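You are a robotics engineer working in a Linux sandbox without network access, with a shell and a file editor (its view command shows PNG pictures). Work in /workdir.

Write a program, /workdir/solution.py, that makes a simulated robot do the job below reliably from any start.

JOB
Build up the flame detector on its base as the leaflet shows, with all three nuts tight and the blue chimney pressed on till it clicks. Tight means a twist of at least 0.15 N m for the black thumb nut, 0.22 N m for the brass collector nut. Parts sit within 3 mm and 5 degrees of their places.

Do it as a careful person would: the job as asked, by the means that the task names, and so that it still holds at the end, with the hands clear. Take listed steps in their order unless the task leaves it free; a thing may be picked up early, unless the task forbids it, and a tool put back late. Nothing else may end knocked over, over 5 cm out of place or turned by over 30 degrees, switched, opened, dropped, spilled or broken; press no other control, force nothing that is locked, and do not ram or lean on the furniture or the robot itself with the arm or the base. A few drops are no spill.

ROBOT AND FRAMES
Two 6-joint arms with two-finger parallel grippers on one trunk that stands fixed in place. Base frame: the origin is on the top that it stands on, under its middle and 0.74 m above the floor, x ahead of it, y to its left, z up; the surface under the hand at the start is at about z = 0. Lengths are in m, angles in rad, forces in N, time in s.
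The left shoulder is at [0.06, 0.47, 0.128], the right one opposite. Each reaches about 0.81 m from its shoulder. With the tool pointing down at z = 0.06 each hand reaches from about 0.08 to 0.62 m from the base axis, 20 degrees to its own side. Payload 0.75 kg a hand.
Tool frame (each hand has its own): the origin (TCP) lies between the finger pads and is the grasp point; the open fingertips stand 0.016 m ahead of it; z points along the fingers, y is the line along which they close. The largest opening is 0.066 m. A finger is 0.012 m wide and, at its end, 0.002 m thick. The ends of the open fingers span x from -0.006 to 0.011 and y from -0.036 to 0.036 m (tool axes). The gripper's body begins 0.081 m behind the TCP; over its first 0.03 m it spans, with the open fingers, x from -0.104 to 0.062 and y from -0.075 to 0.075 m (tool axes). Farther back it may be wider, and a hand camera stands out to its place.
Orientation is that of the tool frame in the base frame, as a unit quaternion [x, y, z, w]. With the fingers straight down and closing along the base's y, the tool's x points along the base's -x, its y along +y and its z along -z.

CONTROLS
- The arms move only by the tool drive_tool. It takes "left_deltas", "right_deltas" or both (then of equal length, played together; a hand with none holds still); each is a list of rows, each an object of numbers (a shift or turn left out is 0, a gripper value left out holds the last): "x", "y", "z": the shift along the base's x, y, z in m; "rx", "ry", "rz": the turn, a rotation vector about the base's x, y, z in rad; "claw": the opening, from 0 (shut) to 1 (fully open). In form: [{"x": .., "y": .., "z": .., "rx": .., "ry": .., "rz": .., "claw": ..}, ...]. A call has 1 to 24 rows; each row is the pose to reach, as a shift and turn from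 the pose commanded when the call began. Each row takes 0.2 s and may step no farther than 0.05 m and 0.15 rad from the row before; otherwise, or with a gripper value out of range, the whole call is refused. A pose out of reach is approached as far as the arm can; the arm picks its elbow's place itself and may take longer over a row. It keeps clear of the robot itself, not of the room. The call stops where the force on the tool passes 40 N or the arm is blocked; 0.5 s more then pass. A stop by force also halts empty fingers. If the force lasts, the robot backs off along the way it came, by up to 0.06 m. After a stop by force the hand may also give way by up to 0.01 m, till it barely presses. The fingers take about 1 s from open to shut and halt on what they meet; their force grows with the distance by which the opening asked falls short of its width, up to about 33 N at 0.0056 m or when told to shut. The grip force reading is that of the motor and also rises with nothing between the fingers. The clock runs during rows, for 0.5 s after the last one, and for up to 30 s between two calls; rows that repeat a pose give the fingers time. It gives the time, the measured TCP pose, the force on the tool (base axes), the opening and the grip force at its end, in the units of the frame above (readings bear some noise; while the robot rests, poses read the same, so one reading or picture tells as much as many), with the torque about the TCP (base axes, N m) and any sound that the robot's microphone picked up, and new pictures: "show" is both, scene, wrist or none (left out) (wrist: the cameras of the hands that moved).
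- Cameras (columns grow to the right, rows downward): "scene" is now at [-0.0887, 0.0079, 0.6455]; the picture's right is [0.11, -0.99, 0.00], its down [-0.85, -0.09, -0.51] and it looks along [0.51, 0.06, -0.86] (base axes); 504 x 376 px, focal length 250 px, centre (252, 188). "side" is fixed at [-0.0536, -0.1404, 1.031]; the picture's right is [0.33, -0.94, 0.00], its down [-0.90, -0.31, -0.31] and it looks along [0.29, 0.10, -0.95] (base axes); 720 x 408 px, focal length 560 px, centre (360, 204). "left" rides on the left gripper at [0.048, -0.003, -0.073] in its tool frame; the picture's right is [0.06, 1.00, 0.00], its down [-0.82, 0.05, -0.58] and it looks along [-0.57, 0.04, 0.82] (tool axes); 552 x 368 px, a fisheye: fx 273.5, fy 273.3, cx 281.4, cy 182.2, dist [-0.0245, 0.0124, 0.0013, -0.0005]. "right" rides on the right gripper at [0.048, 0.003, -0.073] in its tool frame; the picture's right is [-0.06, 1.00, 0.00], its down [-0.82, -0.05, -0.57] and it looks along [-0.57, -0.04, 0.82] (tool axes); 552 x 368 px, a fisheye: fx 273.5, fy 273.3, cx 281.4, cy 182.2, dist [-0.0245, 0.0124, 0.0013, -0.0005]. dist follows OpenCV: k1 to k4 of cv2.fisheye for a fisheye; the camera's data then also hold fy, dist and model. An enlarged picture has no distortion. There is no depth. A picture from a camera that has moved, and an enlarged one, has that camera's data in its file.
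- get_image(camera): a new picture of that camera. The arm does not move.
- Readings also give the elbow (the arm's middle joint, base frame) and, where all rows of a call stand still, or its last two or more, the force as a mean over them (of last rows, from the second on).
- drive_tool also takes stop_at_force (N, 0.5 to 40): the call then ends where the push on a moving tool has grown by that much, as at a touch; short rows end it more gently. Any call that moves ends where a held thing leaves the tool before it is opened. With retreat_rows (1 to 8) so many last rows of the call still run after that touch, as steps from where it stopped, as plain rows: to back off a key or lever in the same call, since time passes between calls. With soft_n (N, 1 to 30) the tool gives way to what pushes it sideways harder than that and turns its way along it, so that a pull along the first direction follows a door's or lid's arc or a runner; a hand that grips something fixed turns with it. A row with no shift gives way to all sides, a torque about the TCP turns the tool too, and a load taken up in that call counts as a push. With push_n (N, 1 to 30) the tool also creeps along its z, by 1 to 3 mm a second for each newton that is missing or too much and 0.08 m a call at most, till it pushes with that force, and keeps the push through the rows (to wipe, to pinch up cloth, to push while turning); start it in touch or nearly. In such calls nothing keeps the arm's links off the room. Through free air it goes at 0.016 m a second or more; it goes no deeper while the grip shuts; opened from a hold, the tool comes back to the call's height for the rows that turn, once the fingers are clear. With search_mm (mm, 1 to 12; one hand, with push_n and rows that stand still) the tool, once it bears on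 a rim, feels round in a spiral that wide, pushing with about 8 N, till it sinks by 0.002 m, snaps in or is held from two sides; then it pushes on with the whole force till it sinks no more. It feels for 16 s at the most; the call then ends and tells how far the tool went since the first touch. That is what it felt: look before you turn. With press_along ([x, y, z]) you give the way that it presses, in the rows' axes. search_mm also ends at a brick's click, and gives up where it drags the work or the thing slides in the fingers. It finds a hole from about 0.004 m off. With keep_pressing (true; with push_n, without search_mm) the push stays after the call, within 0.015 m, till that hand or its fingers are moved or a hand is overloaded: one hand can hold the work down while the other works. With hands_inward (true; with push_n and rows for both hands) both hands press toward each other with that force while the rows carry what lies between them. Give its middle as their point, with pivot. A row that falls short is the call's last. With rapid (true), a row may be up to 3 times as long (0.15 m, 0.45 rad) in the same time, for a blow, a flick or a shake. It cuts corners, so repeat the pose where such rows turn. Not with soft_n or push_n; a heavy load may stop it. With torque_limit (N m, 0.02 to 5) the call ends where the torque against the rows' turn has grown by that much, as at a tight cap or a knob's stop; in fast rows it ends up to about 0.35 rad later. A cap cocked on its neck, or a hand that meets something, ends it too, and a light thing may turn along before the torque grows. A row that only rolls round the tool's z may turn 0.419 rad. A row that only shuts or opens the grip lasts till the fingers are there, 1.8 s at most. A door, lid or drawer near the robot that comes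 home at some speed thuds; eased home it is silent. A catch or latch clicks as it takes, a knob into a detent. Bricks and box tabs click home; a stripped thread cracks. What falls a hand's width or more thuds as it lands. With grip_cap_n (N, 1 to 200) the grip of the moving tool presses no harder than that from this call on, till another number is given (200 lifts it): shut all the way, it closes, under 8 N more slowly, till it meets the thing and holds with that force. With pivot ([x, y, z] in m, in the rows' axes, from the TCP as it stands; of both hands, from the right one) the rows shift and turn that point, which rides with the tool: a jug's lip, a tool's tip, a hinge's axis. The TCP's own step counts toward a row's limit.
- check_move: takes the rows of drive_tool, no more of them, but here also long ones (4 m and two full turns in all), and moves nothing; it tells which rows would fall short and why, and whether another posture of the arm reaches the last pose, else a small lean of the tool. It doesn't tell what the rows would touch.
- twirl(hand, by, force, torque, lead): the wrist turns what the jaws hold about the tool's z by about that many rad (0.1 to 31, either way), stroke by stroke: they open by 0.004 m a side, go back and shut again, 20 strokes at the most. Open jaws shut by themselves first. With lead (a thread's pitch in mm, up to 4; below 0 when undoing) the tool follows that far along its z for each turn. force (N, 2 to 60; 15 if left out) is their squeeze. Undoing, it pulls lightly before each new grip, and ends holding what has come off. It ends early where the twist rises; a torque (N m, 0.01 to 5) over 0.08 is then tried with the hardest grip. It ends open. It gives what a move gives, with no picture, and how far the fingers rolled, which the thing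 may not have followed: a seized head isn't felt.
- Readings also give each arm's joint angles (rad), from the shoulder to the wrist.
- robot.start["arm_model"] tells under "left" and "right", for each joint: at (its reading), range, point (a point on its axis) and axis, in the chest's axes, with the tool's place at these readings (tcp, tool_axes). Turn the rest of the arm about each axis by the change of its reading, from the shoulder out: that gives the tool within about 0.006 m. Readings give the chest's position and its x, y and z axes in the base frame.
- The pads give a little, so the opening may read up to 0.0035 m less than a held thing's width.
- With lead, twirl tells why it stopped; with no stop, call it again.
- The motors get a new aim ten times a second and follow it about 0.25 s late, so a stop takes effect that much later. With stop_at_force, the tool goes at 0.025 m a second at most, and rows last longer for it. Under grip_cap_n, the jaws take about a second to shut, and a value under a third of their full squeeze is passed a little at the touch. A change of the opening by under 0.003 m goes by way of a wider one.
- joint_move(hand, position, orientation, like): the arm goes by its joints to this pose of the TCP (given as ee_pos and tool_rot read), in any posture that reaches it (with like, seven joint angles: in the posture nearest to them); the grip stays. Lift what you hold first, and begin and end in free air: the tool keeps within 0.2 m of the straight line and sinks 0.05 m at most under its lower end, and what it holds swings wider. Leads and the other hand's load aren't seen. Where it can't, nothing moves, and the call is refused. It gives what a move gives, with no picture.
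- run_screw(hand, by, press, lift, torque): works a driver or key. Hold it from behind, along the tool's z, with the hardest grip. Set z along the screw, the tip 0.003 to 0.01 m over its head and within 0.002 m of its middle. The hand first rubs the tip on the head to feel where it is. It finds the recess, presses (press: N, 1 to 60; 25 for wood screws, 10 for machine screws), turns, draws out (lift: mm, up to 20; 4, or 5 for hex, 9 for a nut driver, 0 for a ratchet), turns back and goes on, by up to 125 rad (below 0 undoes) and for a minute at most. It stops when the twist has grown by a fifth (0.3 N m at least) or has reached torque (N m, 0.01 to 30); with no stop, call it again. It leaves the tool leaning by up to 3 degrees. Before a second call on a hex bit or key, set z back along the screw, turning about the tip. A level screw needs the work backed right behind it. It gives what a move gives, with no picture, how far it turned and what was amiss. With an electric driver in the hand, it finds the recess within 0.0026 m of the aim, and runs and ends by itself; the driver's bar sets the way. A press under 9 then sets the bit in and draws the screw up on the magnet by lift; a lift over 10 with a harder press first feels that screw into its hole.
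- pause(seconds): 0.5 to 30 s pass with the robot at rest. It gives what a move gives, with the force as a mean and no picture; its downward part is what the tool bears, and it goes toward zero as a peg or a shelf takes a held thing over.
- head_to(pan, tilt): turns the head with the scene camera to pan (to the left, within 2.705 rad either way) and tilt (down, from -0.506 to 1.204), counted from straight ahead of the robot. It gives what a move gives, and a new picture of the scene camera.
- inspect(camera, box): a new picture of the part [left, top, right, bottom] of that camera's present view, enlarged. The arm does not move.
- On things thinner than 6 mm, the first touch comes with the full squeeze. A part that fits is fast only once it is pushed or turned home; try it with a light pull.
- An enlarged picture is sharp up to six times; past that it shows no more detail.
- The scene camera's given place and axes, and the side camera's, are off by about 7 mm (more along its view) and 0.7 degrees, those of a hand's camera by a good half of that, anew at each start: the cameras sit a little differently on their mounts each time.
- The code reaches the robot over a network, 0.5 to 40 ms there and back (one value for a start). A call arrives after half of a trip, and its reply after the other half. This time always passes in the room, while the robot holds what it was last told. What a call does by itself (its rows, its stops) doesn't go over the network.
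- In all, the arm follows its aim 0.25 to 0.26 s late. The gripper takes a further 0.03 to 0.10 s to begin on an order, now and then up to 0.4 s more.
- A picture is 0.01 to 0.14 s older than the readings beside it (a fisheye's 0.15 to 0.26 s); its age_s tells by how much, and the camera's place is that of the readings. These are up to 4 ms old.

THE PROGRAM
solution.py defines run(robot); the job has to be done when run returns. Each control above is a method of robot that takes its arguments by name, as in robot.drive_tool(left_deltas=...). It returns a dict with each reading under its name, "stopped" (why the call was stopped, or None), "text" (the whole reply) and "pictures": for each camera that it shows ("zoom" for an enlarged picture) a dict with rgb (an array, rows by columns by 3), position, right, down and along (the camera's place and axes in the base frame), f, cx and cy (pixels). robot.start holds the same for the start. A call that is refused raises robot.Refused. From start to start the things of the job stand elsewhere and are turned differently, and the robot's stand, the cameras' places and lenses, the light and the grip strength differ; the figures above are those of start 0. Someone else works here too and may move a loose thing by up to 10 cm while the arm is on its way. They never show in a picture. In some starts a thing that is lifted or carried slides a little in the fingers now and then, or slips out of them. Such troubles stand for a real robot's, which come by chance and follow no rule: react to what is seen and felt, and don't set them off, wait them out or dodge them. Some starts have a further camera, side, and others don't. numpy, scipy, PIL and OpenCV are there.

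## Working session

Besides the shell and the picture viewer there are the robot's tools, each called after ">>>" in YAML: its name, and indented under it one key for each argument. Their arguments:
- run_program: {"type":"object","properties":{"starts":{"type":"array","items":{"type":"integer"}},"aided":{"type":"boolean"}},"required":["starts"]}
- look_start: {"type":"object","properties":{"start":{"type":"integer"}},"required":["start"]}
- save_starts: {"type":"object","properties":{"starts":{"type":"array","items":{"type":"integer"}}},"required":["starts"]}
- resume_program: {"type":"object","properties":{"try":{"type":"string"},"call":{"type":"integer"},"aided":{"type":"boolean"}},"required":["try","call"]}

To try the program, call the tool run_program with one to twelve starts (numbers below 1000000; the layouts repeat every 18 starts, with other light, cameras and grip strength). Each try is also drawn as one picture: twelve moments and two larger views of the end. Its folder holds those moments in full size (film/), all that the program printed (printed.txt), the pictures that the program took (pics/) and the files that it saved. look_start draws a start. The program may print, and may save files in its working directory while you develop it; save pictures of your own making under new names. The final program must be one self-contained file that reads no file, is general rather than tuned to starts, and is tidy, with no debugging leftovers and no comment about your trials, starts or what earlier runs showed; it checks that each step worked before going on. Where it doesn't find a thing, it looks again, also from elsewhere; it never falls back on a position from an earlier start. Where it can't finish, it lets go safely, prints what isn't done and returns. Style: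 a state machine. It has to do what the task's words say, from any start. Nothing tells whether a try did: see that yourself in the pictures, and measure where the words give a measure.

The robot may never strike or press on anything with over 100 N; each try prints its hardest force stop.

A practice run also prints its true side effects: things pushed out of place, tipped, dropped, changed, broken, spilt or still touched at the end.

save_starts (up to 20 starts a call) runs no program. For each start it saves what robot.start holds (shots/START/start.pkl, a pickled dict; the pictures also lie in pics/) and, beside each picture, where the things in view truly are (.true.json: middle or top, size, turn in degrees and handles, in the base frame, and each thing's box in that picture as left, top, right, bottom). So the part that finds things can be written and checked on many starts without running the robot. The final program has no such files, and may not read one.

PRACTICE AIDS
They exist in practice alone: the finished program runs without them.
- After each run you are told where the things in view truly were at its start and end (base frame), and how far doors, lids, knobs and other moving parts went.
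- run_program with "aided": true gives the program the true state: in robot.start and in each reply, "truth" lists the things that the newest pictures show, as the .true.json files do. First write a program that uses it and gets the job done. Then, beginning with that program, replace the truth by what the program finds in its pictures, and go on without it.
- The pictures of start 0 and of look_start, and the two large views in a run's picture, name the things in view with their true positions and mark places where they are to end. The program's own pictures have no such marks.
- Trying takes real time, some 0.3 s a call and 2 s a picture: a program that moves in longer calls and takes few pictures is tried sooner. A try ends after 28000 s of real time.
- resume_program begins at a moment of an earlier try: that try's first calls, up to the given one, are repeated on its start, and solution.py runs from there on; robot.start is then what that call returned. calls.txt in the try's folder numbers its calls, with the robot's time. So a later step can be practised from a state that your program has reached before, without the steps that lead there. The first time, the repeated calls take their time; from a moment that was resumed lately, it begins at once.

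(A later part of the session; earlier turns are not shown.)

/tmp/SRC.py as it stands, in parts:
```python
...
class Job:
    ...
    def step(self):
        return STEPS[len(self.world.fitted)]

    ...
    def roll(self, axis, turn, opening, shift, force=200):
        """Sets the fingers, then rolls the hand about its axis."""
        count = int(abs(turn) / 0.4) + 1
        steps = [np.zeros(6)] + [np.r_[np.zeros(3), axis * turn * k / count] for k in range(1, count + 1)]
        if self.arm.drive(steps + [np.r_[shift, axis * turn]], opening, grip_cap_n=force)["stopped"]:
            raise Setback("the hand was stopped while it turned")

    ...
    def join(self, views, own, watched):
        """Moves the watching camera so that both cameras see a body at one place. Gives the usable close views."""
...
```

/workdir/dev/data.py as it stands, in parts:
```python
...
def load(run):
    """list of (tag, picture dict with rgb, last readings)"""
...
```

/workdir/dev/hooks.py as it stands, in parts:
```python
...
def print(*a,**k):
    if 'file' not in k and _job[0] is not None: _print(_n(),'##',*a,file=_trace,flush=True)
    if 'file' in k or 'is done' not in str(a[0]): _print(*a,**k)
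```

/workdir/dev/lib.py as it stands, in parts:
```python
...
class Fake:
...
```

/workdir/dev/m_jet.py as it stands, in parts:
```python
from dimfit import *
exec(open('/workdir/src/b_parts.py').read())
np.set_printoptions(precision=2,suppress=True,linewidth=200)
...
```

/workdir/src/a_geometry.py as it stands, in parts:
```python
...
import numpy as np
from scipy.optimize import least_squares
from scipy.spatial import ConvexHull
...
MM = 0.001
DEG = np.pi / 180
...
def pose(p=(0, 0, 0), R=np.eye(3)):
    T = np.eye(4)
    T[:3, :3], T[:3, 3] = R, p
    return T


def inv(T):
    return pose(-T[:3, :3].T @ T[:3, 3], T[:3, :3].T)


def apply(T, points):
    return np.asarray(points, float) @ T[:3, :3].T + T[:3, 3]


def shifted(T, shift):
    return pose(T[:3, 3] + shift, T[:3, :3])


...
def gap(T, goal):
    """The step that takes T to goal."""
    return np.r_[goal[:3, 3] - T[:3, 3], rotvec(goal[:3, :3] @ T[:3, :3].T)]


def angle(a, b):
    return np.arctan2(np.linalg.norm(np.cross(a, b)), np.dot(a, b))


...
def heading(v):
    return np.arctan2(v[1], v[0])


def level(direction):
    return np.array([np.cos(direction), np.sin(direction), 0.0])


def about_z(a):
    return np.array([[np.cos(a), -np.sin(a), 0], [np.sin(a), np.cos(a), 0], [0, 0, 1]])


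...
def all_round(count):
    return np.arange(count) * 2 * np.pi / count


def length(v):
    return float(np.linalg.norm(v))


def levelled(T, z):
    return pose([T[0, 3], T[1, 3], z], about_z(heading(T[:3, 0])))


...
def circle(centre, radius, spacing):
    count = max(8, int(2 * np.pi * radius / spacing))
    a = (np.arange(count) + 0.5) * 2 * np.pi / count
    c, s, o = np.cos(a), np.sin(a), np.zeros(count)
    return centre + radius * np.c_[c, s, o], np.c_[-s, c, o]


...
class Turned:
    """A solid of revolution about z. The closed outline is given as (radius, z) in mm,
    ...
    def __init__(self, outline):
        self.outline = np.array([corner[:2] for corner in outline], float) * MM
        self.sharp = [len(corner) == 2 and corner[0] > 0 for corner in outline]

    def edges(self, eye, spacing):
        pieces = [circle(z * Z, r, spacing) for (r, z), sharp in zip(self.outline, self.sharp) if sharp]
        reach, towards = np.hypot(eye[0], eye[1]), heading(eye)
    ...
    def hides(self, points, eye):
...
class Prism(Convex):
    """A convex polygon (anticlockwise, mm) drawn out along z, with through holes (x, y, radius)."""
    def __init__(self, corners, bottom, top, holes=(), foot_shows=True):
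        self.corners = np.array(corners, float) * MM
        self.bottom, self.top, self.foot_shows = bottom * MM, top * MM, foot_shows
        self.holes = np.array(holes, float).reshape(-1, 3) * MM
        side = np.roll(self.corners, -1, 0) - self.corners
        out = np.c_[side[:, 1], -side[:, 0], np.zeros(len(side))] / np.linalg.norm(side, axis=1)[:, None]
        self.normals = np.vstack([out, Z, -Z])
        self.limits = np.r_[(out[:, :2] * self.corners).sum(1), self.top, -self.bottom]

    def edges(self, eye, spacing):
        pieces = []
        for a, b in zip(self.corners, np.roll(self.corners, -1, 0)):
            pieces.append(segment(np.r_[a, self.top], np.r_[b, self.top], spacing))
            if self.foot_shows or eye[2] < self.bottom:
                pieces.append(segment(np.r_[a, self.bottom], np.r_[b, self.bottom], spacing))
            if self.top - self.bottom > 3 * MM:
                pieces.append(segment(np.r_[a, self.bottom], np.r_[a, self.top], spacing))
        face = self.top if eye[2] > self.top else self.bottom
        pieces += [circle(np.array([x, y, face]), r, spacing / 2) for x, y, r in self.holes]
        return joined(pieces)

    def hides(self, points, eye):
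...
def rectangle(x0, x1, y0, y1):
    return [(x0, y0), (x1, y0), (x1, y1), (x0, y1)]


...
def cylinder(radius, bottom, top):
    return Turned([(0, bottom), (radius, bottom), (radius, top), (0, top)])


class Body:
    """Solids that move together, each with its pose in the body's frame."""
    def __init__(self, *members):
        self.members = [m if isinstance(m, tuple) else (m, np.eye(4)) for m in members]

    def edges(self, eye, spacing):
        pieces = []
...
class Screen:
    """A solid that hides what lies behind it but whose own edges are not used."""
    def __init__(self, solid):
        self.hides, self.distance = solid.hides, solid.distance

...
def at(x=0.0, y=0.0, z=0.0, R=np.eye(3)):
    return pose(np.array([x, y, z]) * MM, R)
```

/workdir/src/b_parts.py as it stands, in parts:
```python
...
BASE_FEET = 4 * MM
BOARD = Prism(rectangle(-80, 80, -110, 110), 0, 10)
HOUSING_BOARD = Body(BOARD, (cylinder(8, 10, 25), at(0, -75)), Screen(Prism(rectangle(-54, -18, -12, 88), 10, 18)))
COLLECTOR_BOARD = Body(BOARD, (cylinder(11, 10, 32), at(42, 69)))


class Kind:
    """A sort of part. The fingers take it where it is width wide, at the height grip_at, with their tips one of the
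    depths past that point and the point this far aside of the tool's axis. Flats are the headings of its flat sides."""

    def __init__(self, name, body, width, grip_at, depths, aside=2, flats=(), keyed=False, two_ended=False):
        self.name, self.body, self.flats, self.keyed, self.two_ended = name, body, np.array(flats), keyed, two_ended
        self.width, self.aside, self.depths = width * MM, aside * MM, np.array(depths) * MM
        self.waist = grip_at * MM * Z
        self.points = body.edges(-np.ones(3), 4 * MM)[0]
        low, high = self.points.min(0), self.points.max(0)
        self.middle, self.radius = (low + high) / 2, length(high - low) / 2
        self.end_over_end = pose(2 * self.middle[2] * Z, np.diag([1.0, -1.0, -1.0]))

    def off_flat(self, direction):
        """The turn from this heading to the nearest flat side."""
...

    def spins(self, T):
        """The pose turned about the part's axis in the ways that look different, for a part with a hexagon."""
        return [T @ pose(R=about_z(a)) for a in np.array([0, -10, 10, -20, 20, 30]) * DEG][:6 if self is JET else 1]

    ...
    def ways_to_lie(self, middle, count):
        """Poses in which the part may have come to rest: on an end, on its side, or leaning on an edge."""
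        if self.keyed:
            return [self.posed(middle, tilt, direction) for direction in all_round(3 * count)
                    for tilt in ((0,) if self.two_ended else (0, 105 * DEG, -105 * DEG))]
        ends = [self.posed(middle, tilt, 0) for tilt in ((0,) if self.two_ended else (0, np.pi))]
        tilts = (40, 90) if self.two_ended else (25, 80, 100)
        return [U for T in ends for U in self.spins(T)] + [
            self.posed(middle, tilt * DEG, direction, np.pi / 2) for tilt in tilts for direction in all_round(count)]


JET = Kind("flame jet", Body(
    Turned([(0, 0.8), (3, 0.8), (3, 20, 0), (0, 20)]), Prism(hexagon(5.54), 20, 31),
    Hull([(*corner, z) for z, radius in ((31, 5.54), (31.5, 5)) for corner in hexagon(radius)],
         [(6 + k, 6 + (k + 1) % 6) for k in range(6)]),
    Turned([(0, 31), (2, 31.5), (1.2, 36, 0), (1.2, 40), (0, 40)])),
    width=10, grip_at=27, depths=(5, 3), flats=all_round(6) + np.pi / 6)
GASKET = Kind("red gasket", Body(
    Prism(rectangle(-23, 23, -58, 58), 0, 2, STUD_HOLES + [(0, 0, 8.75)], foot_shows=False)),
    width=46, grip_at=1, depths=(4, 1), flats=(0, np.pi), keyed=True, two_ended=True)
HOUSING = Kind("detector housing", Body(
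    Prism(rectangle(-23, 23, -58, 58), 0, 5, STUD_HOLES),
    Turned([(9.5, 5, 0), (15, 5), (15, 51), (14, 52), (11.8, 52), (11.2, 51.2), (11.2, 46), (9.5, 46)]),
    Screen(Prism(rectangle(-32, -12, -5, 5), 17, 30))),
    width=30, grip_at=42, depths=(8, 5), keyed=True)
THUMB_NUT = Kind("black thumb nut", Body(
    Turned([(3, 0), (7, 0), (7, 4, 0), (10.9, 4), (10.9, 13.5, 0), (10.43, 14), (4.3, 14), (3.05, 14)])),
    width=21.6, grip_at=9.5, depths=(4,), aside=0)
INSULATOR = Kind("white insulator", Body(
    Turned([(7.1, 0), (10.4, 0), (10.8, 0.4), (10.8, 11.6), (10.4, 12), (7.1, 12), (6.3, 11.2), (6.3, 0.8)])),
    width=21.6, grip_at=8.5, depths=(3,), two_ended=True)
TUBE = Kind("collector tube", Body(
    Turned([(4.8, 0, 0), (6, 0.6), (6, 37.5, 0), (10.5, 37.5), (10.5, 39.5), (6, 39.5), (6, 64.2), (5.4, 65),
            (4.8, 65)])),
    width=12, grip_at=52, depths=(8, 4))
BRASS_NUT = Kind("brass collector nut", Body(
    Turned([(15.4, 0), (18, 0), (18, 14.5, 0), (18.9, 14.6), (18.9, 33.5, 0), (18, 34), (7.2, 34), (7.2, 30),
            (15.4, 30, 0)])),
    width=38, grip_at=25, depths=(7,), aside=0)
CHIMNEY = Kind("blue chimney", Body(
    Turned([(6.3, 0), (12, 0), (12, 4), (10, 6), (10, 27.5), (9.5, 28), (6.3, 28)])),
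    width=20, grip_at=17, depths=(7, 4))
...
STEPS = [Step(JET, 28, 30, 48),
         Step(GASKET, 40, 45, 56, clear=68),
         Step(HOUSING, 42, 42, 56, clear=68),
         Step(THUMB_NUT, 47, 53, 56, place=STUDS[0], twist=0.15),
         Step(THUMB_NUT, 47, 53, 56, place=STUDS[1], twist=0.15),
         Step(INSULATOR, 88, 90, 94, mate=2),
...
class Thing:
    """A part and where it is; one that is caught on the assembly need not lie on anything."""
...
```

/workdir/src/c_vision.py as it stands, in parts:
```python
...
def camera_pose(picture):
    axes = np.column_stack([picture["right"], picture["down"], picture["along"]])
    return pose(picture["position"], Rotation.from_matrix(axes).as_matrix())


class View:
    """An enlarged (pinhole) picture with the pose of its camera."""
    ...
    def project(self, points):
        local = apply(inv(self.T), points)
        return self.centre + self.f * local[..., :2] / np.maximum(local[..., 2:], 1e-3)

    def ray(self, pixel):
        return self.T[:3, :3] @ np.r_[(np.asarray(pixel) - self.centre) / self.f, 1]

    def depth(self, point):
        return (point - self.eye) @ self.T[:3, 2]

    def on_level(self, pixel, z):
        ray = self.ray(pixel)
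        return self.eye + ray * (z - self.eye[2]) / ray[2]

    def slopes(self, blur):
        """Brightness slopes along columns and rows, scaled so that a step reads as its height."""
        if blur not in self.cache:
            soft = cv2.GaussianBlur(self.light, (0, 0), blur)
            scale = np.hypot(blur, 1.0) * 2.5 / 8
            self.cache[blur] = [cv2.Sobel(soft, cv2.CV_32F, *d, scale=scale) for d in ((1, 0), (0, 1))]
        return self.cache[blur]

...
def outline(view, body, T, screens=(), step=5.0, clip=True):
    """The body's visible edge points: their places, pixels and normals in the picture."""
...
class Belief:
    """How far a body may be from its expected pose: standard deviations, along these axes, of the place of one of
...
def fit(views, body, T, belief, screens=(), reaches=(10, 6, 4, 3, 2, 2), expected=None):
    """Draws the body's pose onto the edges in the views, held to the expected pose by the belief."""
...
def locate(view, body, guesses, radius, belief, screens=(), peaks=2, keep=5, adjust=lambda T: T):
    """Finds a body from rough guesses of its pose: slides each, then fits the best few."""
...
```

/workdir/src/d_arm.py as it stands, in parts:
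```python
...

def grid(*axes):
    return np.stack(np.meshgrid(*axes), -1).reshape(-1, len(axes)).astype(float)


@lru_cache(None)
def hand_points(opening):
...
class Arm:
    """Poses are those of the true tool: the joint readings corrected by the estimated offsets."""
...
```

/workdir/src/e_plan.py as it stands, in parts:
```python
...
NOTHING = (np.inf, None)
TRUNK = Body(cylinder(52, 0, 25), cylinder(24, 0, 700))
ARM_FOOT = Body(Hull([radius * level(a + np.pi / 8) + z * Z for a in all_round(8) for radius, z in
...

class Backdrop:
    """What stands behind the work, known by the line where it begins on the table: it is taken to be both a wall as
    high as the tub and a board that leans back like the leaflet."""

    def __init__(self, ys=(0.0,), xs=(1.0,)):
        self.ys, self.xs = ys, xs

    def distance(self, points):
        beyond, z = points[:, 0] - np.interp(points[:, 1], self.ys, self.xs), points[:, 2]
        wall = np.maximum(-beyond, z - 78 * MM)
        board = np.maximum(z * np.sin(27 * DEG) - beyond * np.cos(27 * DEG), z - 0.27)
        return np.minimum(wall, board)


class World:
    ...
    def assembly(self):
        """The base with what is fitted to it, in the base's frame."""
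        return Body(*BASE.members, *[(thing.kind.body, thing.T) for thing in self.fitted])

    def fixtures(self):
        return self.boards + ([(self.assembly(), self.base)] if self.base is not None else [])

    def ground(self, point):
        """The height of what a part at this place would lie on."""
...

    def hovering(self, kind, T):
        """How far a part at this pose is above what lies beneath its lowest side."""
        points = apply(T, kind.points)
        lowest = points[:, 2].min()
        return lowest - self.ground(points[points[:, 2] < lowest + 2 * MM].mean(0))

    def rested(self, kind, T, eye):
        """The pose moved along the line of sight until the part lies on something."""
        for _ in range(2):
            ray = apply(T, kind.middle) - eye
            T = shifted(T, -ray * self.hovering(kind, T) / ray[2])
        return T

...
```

```bash
cd /workdir; python3 - <<'E'
s=open('src/b_parts.py').read()
s=s.replace('''class Kind:
    """A sort of part. The fingers take it where it is width wide, at the height grip_at, with their tips one of the
    depths past that point and the point this far aside of the tool's axis. Flats are the headings of its flat sides."""

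    def __init__(self, name, body, width, grip_at, depths, aside=2, flats=(), keyed=False, two_ended=False):
        self.name, self.body, self.flats, self.keyed, self.two_ended = name, body, np.array(flats), keyed, two_ended
''','''# Colours, as ranges of the logarithms of brightness (against the picture's usual), of red to green and of green to blue.
RED = (-9, 9), (0.4, 9), (-9, 9)
YELLOW = (-9, 9), (-9, 0.4), (0.35, 9)
BLUE = (-9, 9), (-9, -0.2), (-9, -0.28)
BLACK = (-9, -0.4), (-0.25, 0.35), (-0.25, 0.35)
WHITE = (0.22, 9), (-0.15, 0.15), (-0.2, 0.2)
STEEL = (-0.9, 9), (-0.3, 0.3), (-0.3, 0.3)


class Kind:
    """A sort of part. The fingers take it where it is width wide, at the height grip_at, with their tips one of the
    depths past that point and the point this far aside of the tool's axis. Flats are the headings of its flat sides."""

    def __init__(self, name, colour, body, width, grip_at, depths, aside=2, flats=(), keyed=False, two_ended=False):
        self.name, self.colour, self.body = name, np.array(colour), body
        self.flats, self.keyed, self.two_ended = np.array(flats), keyed, two_ended
''')
for n,c in(("flame jet","STEEL"),("red gasket","RED"),("detector housing","STEEL"),("black thumb nut","BLACK"),("white insulator","WHITE"),("collector tube","STEEL"),("brass collector nut","YELLOW"),("blue chimney","BLUE")):
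    s=s.replace('Kind("%s", Body('%n,'Kind("%s", %s, Body('%(n,c))
s=s.replace("tilts = (40, 90) if self.two_ended else (25, 80, 100)","tilts = (40, 90) if self.two_ended else (25, 55, 82, 98)")
s=s.replace('''COLLECTOR_BOARD = Body(BOARD, (cylinder(11, 10, 32), at(42, 69)))
''','''COLLECTOR_BOARD = Body(BOARD, (cylinder(11, 10, 32), at(42, 69)))
BOARD_LABEL = Prism(rectangle(-79, -61, -80, 48), 9, 10)

POLE = Body(cylinder(52, 0, 6), Screen(cylinder(44, 0, 30)), Screen(cylinder(24, 0, 560)))
FOOT_PLATE = [107 * level(a + np.pi / 8)[:2] for a in all_round(8)]
ARM_FOOT = Body(Prism(FOOT_PLATE, 0, 7), Screen(Turned([(0, 7), (80, 7), (80, 17), (60, 30), (60, 170), (0, 170)])),
                Screen(Prism(rectangle(-260, -60, -62, 62), 0, 60)))
''')
open('src/b_parts.py','w').write(s)
s=open('src/e_plan.py').read()
a=s.index('TRUNK = Body'); b=s.index('class Backdrop')
s=s[:a]+'\n\n'+s[b:]
s=s.replace('TRUNK','POLE')
open('src/e_plan.py','w').write(s)
s=open('src/c_vision.py').read()
s=s.replace('''    def slopes(self, blur):''','''    def coloured(self, colour):
        """Where the picture has this colour."""
        if "tones" not in self.cache:
            red, green, blue = cv2.split(cv2.blur(self.light, (3, 3)))
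            brightness = (red + green + blue) / 3
            self.cache["tones"] = np.dstack([brightness - np.median(brightness), red - green, green - blue])
        return ((self.cache["tones"] > colour[:, 0]) & (self.cache["tones"] < colour[:, 1])).all(2)

    def covered(self, body, T, grow=0):
        """Where the body stands in the picture, grown by so many pixels."""
        eye, mask = apply(inv(T), self.eye), np.zeros(self.size[::-1], np.uint8)
        pixels = self.project(apply(T, body.corners))
        low, high = np.clip([pixels.min(0) - 3, pixels.max(0) + 3], 0, self.size).astype(int)
        if (high - low).min() > 2:
            count = np.minimum((high - low) // 2, 110)
            spots = grid(*[low[k] - 0.5 + (np.arange(count[k]) + 0.5) * (high - low)[k] / count[k] for k in (0, 1)])
            rays = np.c_[(spots - self.centre) / self.f, np.ones(len(spots))]
            hit = body.hides(apply(inv(T) @ self.T, 1.2 * rays), eye).reshape(count[::-1])
            mask[low[1]:high[1], low[0]:high[0]] = cv2.resize(hit.astype(np.uint8), tuple(high - low))
        return cv2.dilate(mask, np.ones((2 * grow + 1,) * 2)) > 0

    def slopes(self, blur):''')
open('src/c_vision.py','w').write(s)
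s=open('src/a_geometry.py').read()
s=s.replace('''        self.sharp = [len(corner) == 2 and corner[0] > 0 for corner in outline]
''','''        self.sharp = [len(corner) == 2 and corner[0] > 0 for corner in outline]
        radius, heights = self.outline[:, 0].max(), self.outline[:, 1]
        self.corners = grid([-radius, radius], [-radius, radius], [heights.min(), heights.max()])
''')
s=s.replace('''        self.corners = np.array(corners, float) * MM
        self.bottom, self.top, self.foot_shows = bottom * MM, top * MM, foot_shows
''','''        self.plan = np.array(corners, float) * MM
        self.bottom, self.top, self.foot_shows = bottom * MM, top * MM, foot_shows
        self.corners = np.array([(*corner, z) for corner in self.plan for z in (self.bottom, self.top)])
''')
s=s.replace("side = np.roll(self.corners, -1, 0) - self.corners","side = np.roll(self.plan, -1, 0) - self.plan")
s=s.replace("(out[:, :2] * self.corners).sum(1)","(out[:, :2] * self.plan).sum(1)")
s=s.replace("zip(self.corners, np.roll(self.corners, -1, 0))","zip(self.plan, np.roll(self.plan, -1, 0))")
s=s.replace('''for m in members]
''','''for m in members]
        self.corners = np.vstack([apply(T, solid.corners) for solid, T in self.members])
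''')
s=s.replace("self.hides, self.distance = solid.hides, solid.distance","self.hides, self.distance, self.corners = solid.hides, solid.distance, solid.corners")
g='''def grid(*axes):
    return np.stack(np.meshgrid(*axes), -1).reshape(-1, len(axes)).astype(float)


'''
s=s.replace("def length(v):",g+"def length(v):")
open('src/a_geometry.py','w').write(s)
s=open('src/d_arm.py').read(); s=s.replace(g,''); open('src/d_arm.py','w').write(s)
E
cat > src/f_scene.py <<'E'


# ---------------------------------------------------------------------------
# Finding the things on the table
# ---------------------------------------------------------------------------

TABLE = grid([-0.03, 0.58], [-0.54, 0.54], [0.0])
WORK_AREA = grid([-0.02, 0.46], [-0.48, 0.48], [0, 0.05])
CELL = 0.75 * MM
TILE = np.array([126, 94])
PLAIN_FIRST = GASKET, BRASS_NUT, CHIMNEY, HOUSING, INSULATOR, THUMB_NUT, TUBE, JET
LIKELY = 0.25


def overhead(pictures, T):
    """Pictures from one place, joined in the first one's light and redrawn as if the camera looked straight down.
    T is the first picture's pose."""
    eye, size = T[:3, 3], tuple((np.ptp(TABLE, axis=0)[1::-1] / CELL).astype(int))
    centre = (TABLE.max(0) - eye)[1::-1] / CELL
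    down, rgb = pose(eye, np.column_stack([-Y, -X, -Z])), None

    def lens(f, cx, cy):
        return np.array([[f, 0, cx - 0.5], [0, f, cy - 0.5], [0, 0, 1]])
    for picture in pictures:
        turn = (inv(T @ inv(camera_pose(pictures[0])) @ camera_pose(picture)) @ down)[:3, :3]
        H = lens(picture["f"], picture["cx"], picture["cy"]) @ turn @ np.linalg.inv(lens(eye[2] / CELL, *centre))
        drawn = cv2.warpPerspective(picture["rgb"].astype(np.float32), H, size, borderValue=[np.nan] * 3,
                                    flags=cv2.INTER_LINEAR | cv2.WARP_INVERSE_MAP)
        if rgb is None:
            rgb = first = drawn
        else:
            gain = np.nanmedian((first[::4, ::4] + 1) / (drawn[::4, ::4] + 1), axis=(0, 1))
            rgb = np.where(np.isnan(drawn), rgb, drawn * gain)
    rgb = np.where(np.isnan(rgb), np.nanmedian(rgb[::8, ::8], axis=(0, 1)), rgb).clip(0, 255).astype(np.uint8)
    return View(dict(rgb=rgb, f=eye[2] / CELL, cx=centre[0], cy=centre[1]), down)


def like_most_of(view, area):
    """Where the picture looks as most of this area does, in light or in soft shadow."""
    difference = cv2.blur(view.light, (3, 3)) - np.median(view.light[area][::7], axis=0)
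    brighter = difference.mean(2)
    return (np.ptp(difference, axis=2) < 0.1) & (brighter > -0.25) & (brighter < 0.2)


def share_coloured(view, kind, T, hidden):
    """The share of the part's visible outline that is filled with its colour."""
    inside = view.covered(kind.body, T) & ~hidden
    return (view.coloured(kind.colour) & inside).sum() / max(inside.sum(), 1)


def candidates(view, world, kind, unexplained, screens, count):
    """Fits of a kind of part at the places where the picture has most of its colour, the likeliest first."""
    scale = view.f / view.depth(view.on_level(view.size / 2, 0.02))
    size = int(1.3 * kind.radius * scale) | 1
    pixels = (unexplained & view.coloured(kind.colour)).astype(np.float32)
    heat = cv2.GaussianBlur(pixels, (0, 0), size / 3)
    found = []
    for _ in range(count):
        _, warmth, _, pixel = cv2.minMaxLoc(heat)
        if warmth < 0.04:
            break
        cv2.circle(heat, pixel, size * 4 // 5, 0, -1)
        middle = world.met(view.eye, view.ray(pixel), kind.middle[2])
        fitted = locate(view, kind.body, kind.ways_to_lie(middle, 12), 0.55 * kind.radius,
                        Belief([5 * MM, 5 * MM, 2 * MM], 8 * DEG, point=kind.middle), screens, 1, 6,
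                        lambda T: world.rested(kind, T, view.eye))
        inside = view.covered(kind.body, fitted.T)
        fitted.support *= min(1.0, pixels[inside].sum() / max(0.5 * inside.sum(), 1))
        found.append(fitted)
    return sorted(found, key=lambda fitted: -fitted.support)


class Scene:
    """Surveys the table with the head's camera."""

    def __init__(self, robot, world):
        self.robot, self.world, self.pictures, self.doubted = robot, world, [], []

    def photograph(self):
        whole = self.robot.head_to(pan=0.0, tilt=1.08)["pictures"]["scene"]
        view = View(whole, camera_pose(whole))
        pixels = view.project(WORK_AREA)
        low, high = np.clip([pixels.min(0), pixels.max(0)], 0, view.size)
        counts = np.ceil((high - low - 8) / (TILE - 8)).astype(int)
        corners = grid(*[np.linspace(low[k], high[k] - TILE[k], counts[k]) for k in (0, 1)])
        boxes = [[int(v) for v in (*corner, *(corner + TILE))] for corner in corners]
        self.pictures = [whole] + [self.robot.inspect(camera="scene", box=box)["pictures"]["zoom"] for box in boxes]

    def aligned_view(self, landmarks):
        """The overhead view, with the camera's pose corrected by things whose places are known."""
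        T = camera_pose(self.pictures[0])
        view, body = overhead(self.pictures, T), Body(*landmarks)
        belief = Belief(np.array([5, 5, 8]) * MM, 0.6 * DEG, point=view.eye)
        found = fit([view], body, np.eye(4), belief, (), (30, 22, 16, 10, 6, 4, 3))
        return overhead(self.pictures, inv(found.T) @ T)

    def find_base(self, view):
        body = self.world.assembly()
        guesses = [pose([0.23, 0, BASE_FEET], about_z(a)) for a in np.arange(-28, 29, 4) * DEG]
        found = locate(view, body, guesses, 0.16, Belief([0.01, 0.01, MM], np.array([0.2, 0.2, 4]) * DEG),
                       adjust=lambda T: levelled(shifted(T, (T[:3, 3] - view.eye) * (BASE_FEET - T[2, 3]) /
                                                         (T[2, 3] - view.eye[2])), BASE_FEET))
        return levelled(found.T, BASE_FEET) if found.support > 0.3 else None

    def find_boards(self, view):
        boards, belief = [], Belief([0.01, 0.01, MM], np.array([0.2, 0.2, 4]) * DEG)
        for body, side in ((HOUSING_BOARD, 1), (COLLECTOR_BOARD, -1)):
            place = self.world.base[:3, 3] * [1, 1, 0] + side * 0.26 * Y
            guesses = [pose(place, about_z(a)) for a in np.arange(-15, 16, 3) * DEG]
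            found = locate(view, body, guesses, 0.07, belief,
                           adjust=lambda T: pose(view.on_level(view.project(T[:3, 3]), 0), T[:3, :3]))
            if found.support > 0.25:
                boards.append((body, levelled(found.T, 0)))
        return boards

    def find_backdrop(self, view, free):
        """Follows each column of the view from behind the work up to where the table shows."""
        first, last = [int(view.project(np.array([x, 0, 0]))[1]) for x in (0.55, self.world.base[0, 3] + 0.12)]
        shows = cv2.erode(free.astype(np.uint8), np.ones((5, 5)))[first:last] > 0
        rows = np.where(shows.any(0), shows.argmax(0), last - first).astype(np.float32)
        rows = first + cv2.dilate(median_filter(rows, 61)[None], np.ones((1, 25)))[0]
        points = np.array([view.on_level((column, rows[column]), 0) for column in range(len(rows) - 1, 0, -8)])
        self.world.backdrop = Backdrop(points[:, 1], points[:, 0])
        return np.arange(view.size[1])[:, None] < rows + 4

    def find_parts(self, view):
        world = self.world
        table = like_most_of(view, np.ones(view.size[::-1], bool))
        known = np.any([view.covered(body, T, 3) for body, T in world.robot + [(world.assembly(), world.base)]], 0)
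        plain = table.copy()
        for body, T in world.boards:
            top = view.covered(BOARD, T)
            rim = view.covered(BOARD, T, 4) & (cv2.erode(top.astype(np.uint8), np.ones((11, 11))) == 0)
            plain = np.where(view.covered(BOARD, T, 4), like_most_of(view, top) | (table & rim), plain)
            known |= view.covered(Body(*body.members[1:2]), T, 2)
        unexplained = ~plain & ~known & ~self.find_backdrop(view, table)
        unexplained = cv2.morphologyEx(unexplained.astype(np.uint8), cv2.MORPH_OPEN, np.ones((4, 4))) > 0
        world.loose = []
        for kind in PLAIN_FIRST:
            if kind is TUBE:
                unexplained &= ~np.any([view.covered(BOARD_LABEL, T) for _, T in world.boards] or [False], 0)
            wanted = sum(step.kind is kind for step in STEPS[len(world.fitted):])
            for found in candidates(view, world, kind, unexplained, [], 2 * wanted + 4 if wanted else 0):
                thing = Thing(kind, kind.upright(found.T))
                others = world.loose + [other for other in self.doubted if other.kind is kind]
                if wanted and found.support > LIKELY \
                        and all(length(thing.middle - other.middle) > 14 * MM for other in others):
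                    wanted -= 1
                    world.loose.append(thing)
                    inside = view.covered(kind.body, found.T, 4)
                    unexplained, table = unexplained & ~inside, table | inside
        self.find_backdrop(view, table)
E
python3 - <<'E'
s=open('/workdir/src/a_geometry.py').read()
s=s.replace("from scipy.optimize","from scipy.ndimage import median_filter\nfrom scipy.optimize")
open('/workdir/src/a_geometry.py','w').write(s)
s=open('/workdir/src/b_parts.py').read()
s=s.replace('''    def spins(self, T):''','''    def upright(self, T):
        """The same pose, with the upper end of a two-ended part called its top."""
        return T @ self.end_over_end if self.two_ended and T[2, 2] < -0.3 else T

    def spins(self, T):''')
open('/workdir/src/b_parts.py','w').write(s)
s=open('/workdir/src/e_plan.py').read()
s=s.replace('''    def hovering(self''','''    def met(self, eye, ray, height):
        """The point on a line of sight that is this high over what lies beneath it."""
        point = eye + ray * (height - eye[2]) / ray[2]
        return point + ray * self.ground(point) / ray[2]

    def hovering(self''')
open('/workdir/src/e_plan.py','w').write(s)
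E
cat > dev/t_scene.py <<'E'
exec(open('/workdir/dev/lib.py').read())
S=pickle.load(open('/tmp/scenes.pkl','rb')); ims=[]
_c=candidates; cand={}
def candidates(view,world,kind,un,*a):
    r=_c(view,world,kind,un,*a); cand[kind]=[round(float(f.support),2) for f in r]; cand['un']=un; return r
for run,P,truth,k in [S[int(a)] for a in sys.argv[1:]]:
    r=Fake(0); arms=[Arm(r,s) for s in('left','right')]; w=World(arms); sc=Scene(None,w); sc.pictures=P; t0=time.process_time()
    w.fitted=[Thing(s.kind,s.seat) for s in STEPS[:k]]
    tb=[t for t in truth if t['name']=='detector base'][0]; TB=pose([*tb['centre'][:2],0.004],about_z((tb['yaw']+90)*DEG))
    v=sc.aligned_view(w.robot); w.base=sc.find_base(v); print(run,'base err',gap(TB,w.base)[:2]/MM,gap(TB,w.base)[5]/DEG,end=' ')
    w.base=TB; v=sc.aligned_view(w.robot+[(w.assembly(),w.base)]); print('again',gap(TB,sc.find_base(v))[:2]/MM,end=' ')
    w.boards=sc.find_boards(v); 
    for (b,T),nm in zip(w.boards,('housing board','collector board')): t=[t for t in truth if t['name']==nm][0]; print(nm[:3],(T[:2,3]-t['centre'][:2])/MM,round(heading(T[:3,0])/DEG-t['yaw']-90,1),end=' ')
    sc.find_parts(v); print('cpu %.1f'%(time.process_time()-t0))
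    for kind in PLAIN_FIRST:
        s=''
        for t in w.loose:
            if t.kind is kind:
                tt=min([x for x in truth if x['name']==kind.name],key=lambda x:length(x['centre']-t.middle)); s+=' %s %.0f/%d'%(((t.middle-tt['centre'])/MM).round().astype(int),angle(t.T[:3,2],Z)/DEG,tt['tilt'])
        print('   %-8s'%kind.name.split()[-1][:8],s,cand[kind])
    im=v.rgb[:,:,::-1].copy(); im[cand['un']]=(255,0,255)
    for b,T in w.robot+w.fixtures()+[(t.kind.body,t.T) for t in w.loose]:
        for p in outline(v,b,T,step=3)[1]: cv2.circle(im,(int(p[0]),int(p[1])),1,(0,255,0),-1)
    for x,y in zip(w.backdrop.xs,w.backdrop.ys): p=v.project(np.array([x,y,0])); cv2.circle(im,(int(p[0]),int(p[1])),2,(0,0,255),-1)
    ims.append(cv2.resize(im,None,fx=0.65,fy=0.65,interpolation=cv2.INTER_AREA))
if len(ims)%2: ims.append(ims[0]*0)
cv2.imwrite('/tmp/m.png',np.vstack([np.hstack(ims[i:i+2]) for i in range(0,len(ims),2)]))
E
python3 dev/t_scene.py 0 1 2 3 2>&1 | tail -45
```

```text
005_start0 base err [ 5.4 19.6] 1.839171540199819 again [-0.7 -0.9] hou [2.  4.4] -0.5 col [-2.6 -1.3] -0.2 cpu 17.4
   gasket    [0 3 0] 2/0 [0.92, 0.35, 0.31, 0.2, 0.02, 0.02]
   nut       [-6  0  5] 1/0 [0.68, 0.65, 0.3, 0.25, 0.0, 0.0]
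   chimney   []
   housing   [3 0 2] 1/0 [0.62, 0.54, 0.26, 0.24, 0.23, 0.14]
   insulato  [-3 -2  0] 1/0 [-1 -2  0] 39/40 [0.8, 0.72, 0.25, 0.23, 0.22, 0.21, 0.21, 0.19]
   nut       [-3 -2  0] 2/0 [-3 -2  0] 1/0 [0.83, 0.79, 0.69, 0.66, 0.63, 0.51, 0.3, 0.16]
   tube      [123 143 -21] 96/0 [0.32, 0.05, 0.03, 0.02, 0.02, 0.02]
   jet       [-159  307  -14] 82/0 [0.43, 0.37, 0.35, 0.33, 0.21, 0.08]
005_start4 base err [-4.4 -0.1] -0.08402794776513486 again [-0.6 -0.8] hou [-0.7  1.5] 0.1 col [-0.8 -3.3] 0.0 cpu 15.0
   gasket    [0 2 0] 1/0 [0.86, 0.34, 0.32, 0.22, 0.2, 0.02]
   nut       [-3 -1  5] 1/0 [0.63, 0.62, 0.58, 0.47, 0.39, 0.0]
   chimney   [-1 -3  0] 1/0 [0.72, 0.72, 0.43, 0.42, 0.4, 0.34]
   housing   [-1  3  1] 0/0 [0.68, 0.57, 0.32, 0.27, 0.26, 0.25]
   insulato  [ 0 -2  0] 1/0 [-1 -4  0] 2/0 [0.69, 0.63, 0.3, 0.26, 0.24, 0.24, 0.21, 0.2]
   nut       [-1 -3  0] 2/0 [ 0 -3  0] 85/90 [0.69, 0.64, 0.62, 0.56, 0.49, 0.24, 0.06, 0.02]
   tube      [0.03, 0.02, 0.02, 0.01, 0.01, 0.0]
   jet       [-194  354   -4] 98/0 [0.43, 0.41, 0.32, 0.31, 0.01, 0.0]
005_start6 base err [-4.3 -1.3] 0.052140315916197 again [-4.4 -0.3] hou [-4.4  0.4] -0.1 col [-3.8 -0.8] 0.2 cpu 13.8
   gasket    [-4  1  0] 1/0 [0.87, 0.31, 0.29, 0.24, 0.22, 0.01]
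   nut       [-1 -3 -6] 14/18 [0.57, 0.49, 0.34, 0.28, 0.2, 0.0]
   chimney   [-4  1  1] 95/95 [0.48, 0.3, 0.27, 0.27, 0.22, 0.19]
   housing   [ 3  2 -7] 9/10 [0.51, 0.24, 0.18, 0.18, 0.16, 0.03]
   insulato  [-4 -1 -1] 41/44 [ -4 436   9] 95/44 [0.64, 0.64, 0.37, 0.36, 0.34, 0.31, 0.28, 0.28]
   nut       [-4 -1  0] 4/0 [-5  0  0] 1/0 [0.66, 0.66, 0.56, 0.54, 0.0, 0.0, 0.0, 0.0]
   tube      [-4 -2 -1] 0/0 [0.54, 0.36, 0.06, 0.02, 0.02, 0.02]
   jet       [-189   31   -1] 25/0 [0.28, 0.28, 0.27, 0.04, 0.0, 0.0]
005_start7 base err [-4.1 -0.1] 0.002626885200509784 again [-0.5 -1.2] hou [-0.7  1.7] -0.5 col [-1.4 -2.3] -0.0 cpu 14.1
   gasket    [0 4 0] 2/0 [0.89, 0.34, 0.33, 0.23, 0.01, 0.01]
   nut       [-1 -3  0] 1/0 [0.68, 0.68, 0.36, 0.27, 0.0, 0.0]
   chimney   []
   housing   [-189 -379  -15] 112/9 [0.58, 0.51, 0.33, 0.32, 0.17, 0.17]
   insulato  [-2 -2  0] 38/39 [-204  416   15] 93/0 [0.71, 0.38, 0.25, 0.23, 0.22, 0.21, 0.21, 0.15]
   nut       [  4 283   4] 60/0 [-196  -45    4] 67/0 [0.64, 0.64, 0.62, 0.59, 0.58, 0.5, 0.46, 0.05]
   tube      [146 377  21] 57/101 [0.29, 0.28, 0.24, 0.19, 0.14, 0.09]
   jet       [210 -13  -6] 54/0 [0.34, 0.33, 0.32, 0.32, 0.31, 0.27]
```

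View /tmp/m.png

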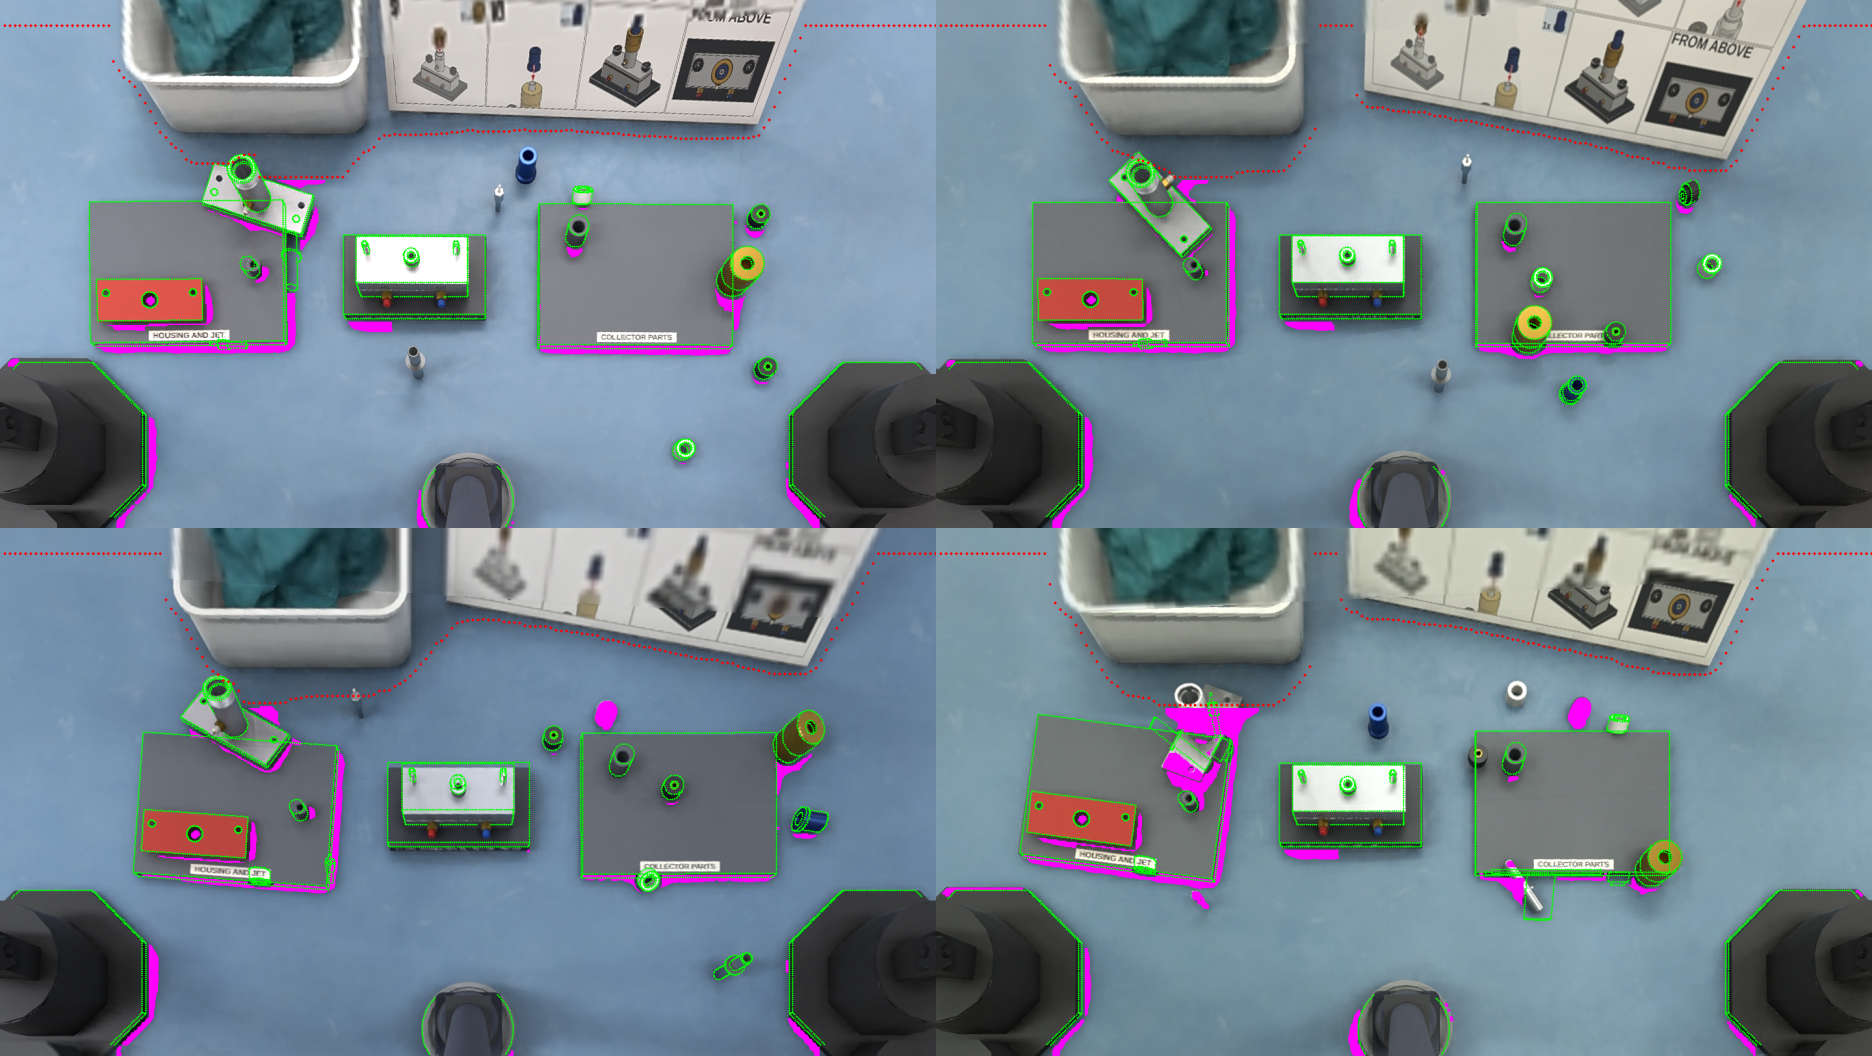

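```bash
cd /workdir; python3 - <<'E'
exec(open('/workdir/dev/lib.py').read())
S=pickle.load(open('/tmp/scenes.pkl','rb')); np.set_printoptions(precision=2)
for k in (0,2,3,6):
    run,P,truth,_=S[k]; v=overhead(P,camera_pose(P[0])); tb=[t for t in truth if t['name']=='white laundry tub'][0]['centre']
    lin=cv2.blur(v.rgb.astype(np.float32),(5,5)); mat=np.median(lin[300:700].reshape(-1,3),0); print(run,mat)
    row=[]
    for x in np.arange(-0.17,-0.085,0.008):
        p=v.project(np.array([tb[0]+x,tb[1]-0.08,0])).astype(int); d=np.log(lin[p[1],p[0]]/mat); row.append('%.2f/%.2f'%(d.mean(),np.ptp(d)))
    print('  ',' '.join(row))
    p=P[0]; w=View(p,camera_pose(p)); print('   cam',w.eye)
E
```

```text
005_start0 [131.56 154.48 178.56]
   -0.22/0.06 -0.27/0.06 -0.34/0.07 -0.47/0.09 -0.60/0.09 -0.92/0.07 -0.53/0.27 -0.29/0.26 -0.17/0.27 -0.10/0.29 -0.05/0.29
   cam [-0.09  0.01  0.65]
005_start6 [103.   126.92 153.48]
   -0.25/0.07 -0.33/0.07 -0.45/0.09 -0.77/0.08 -0.42/0.29 -0.17/0.29 -0.05/0.31 0.02/0.31 0.07/0.33 0.06/0.32 -0.00/0.34
   cam [-0.1  -0.    0.64]
005_start7 [118.56 145.48 159.2 ]
   -0.39/0.09 -0.45/0.09 -0.54/0.09 -0.76/0.09 -0.86/0.17 -0.42/0.28 -0.17/0.30 -0.11/0.30 -0.00/0.33 0.02/0.32 -0.04/0.33
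   cam [-0.09  0.    0.64]
010_start11 [116.96 132.52 143.8 ]
   -0.29/0.08 -0.34/0.08 -0.42/0.08 -0.51/0.08 -0.65/0.10 -0.90/0.02 -0.52/0.27 -0.25/0.28 -0.14/0.29 -0.02/0.30 0.01/0.31
   cam [-0.09  0.    0.64]
```

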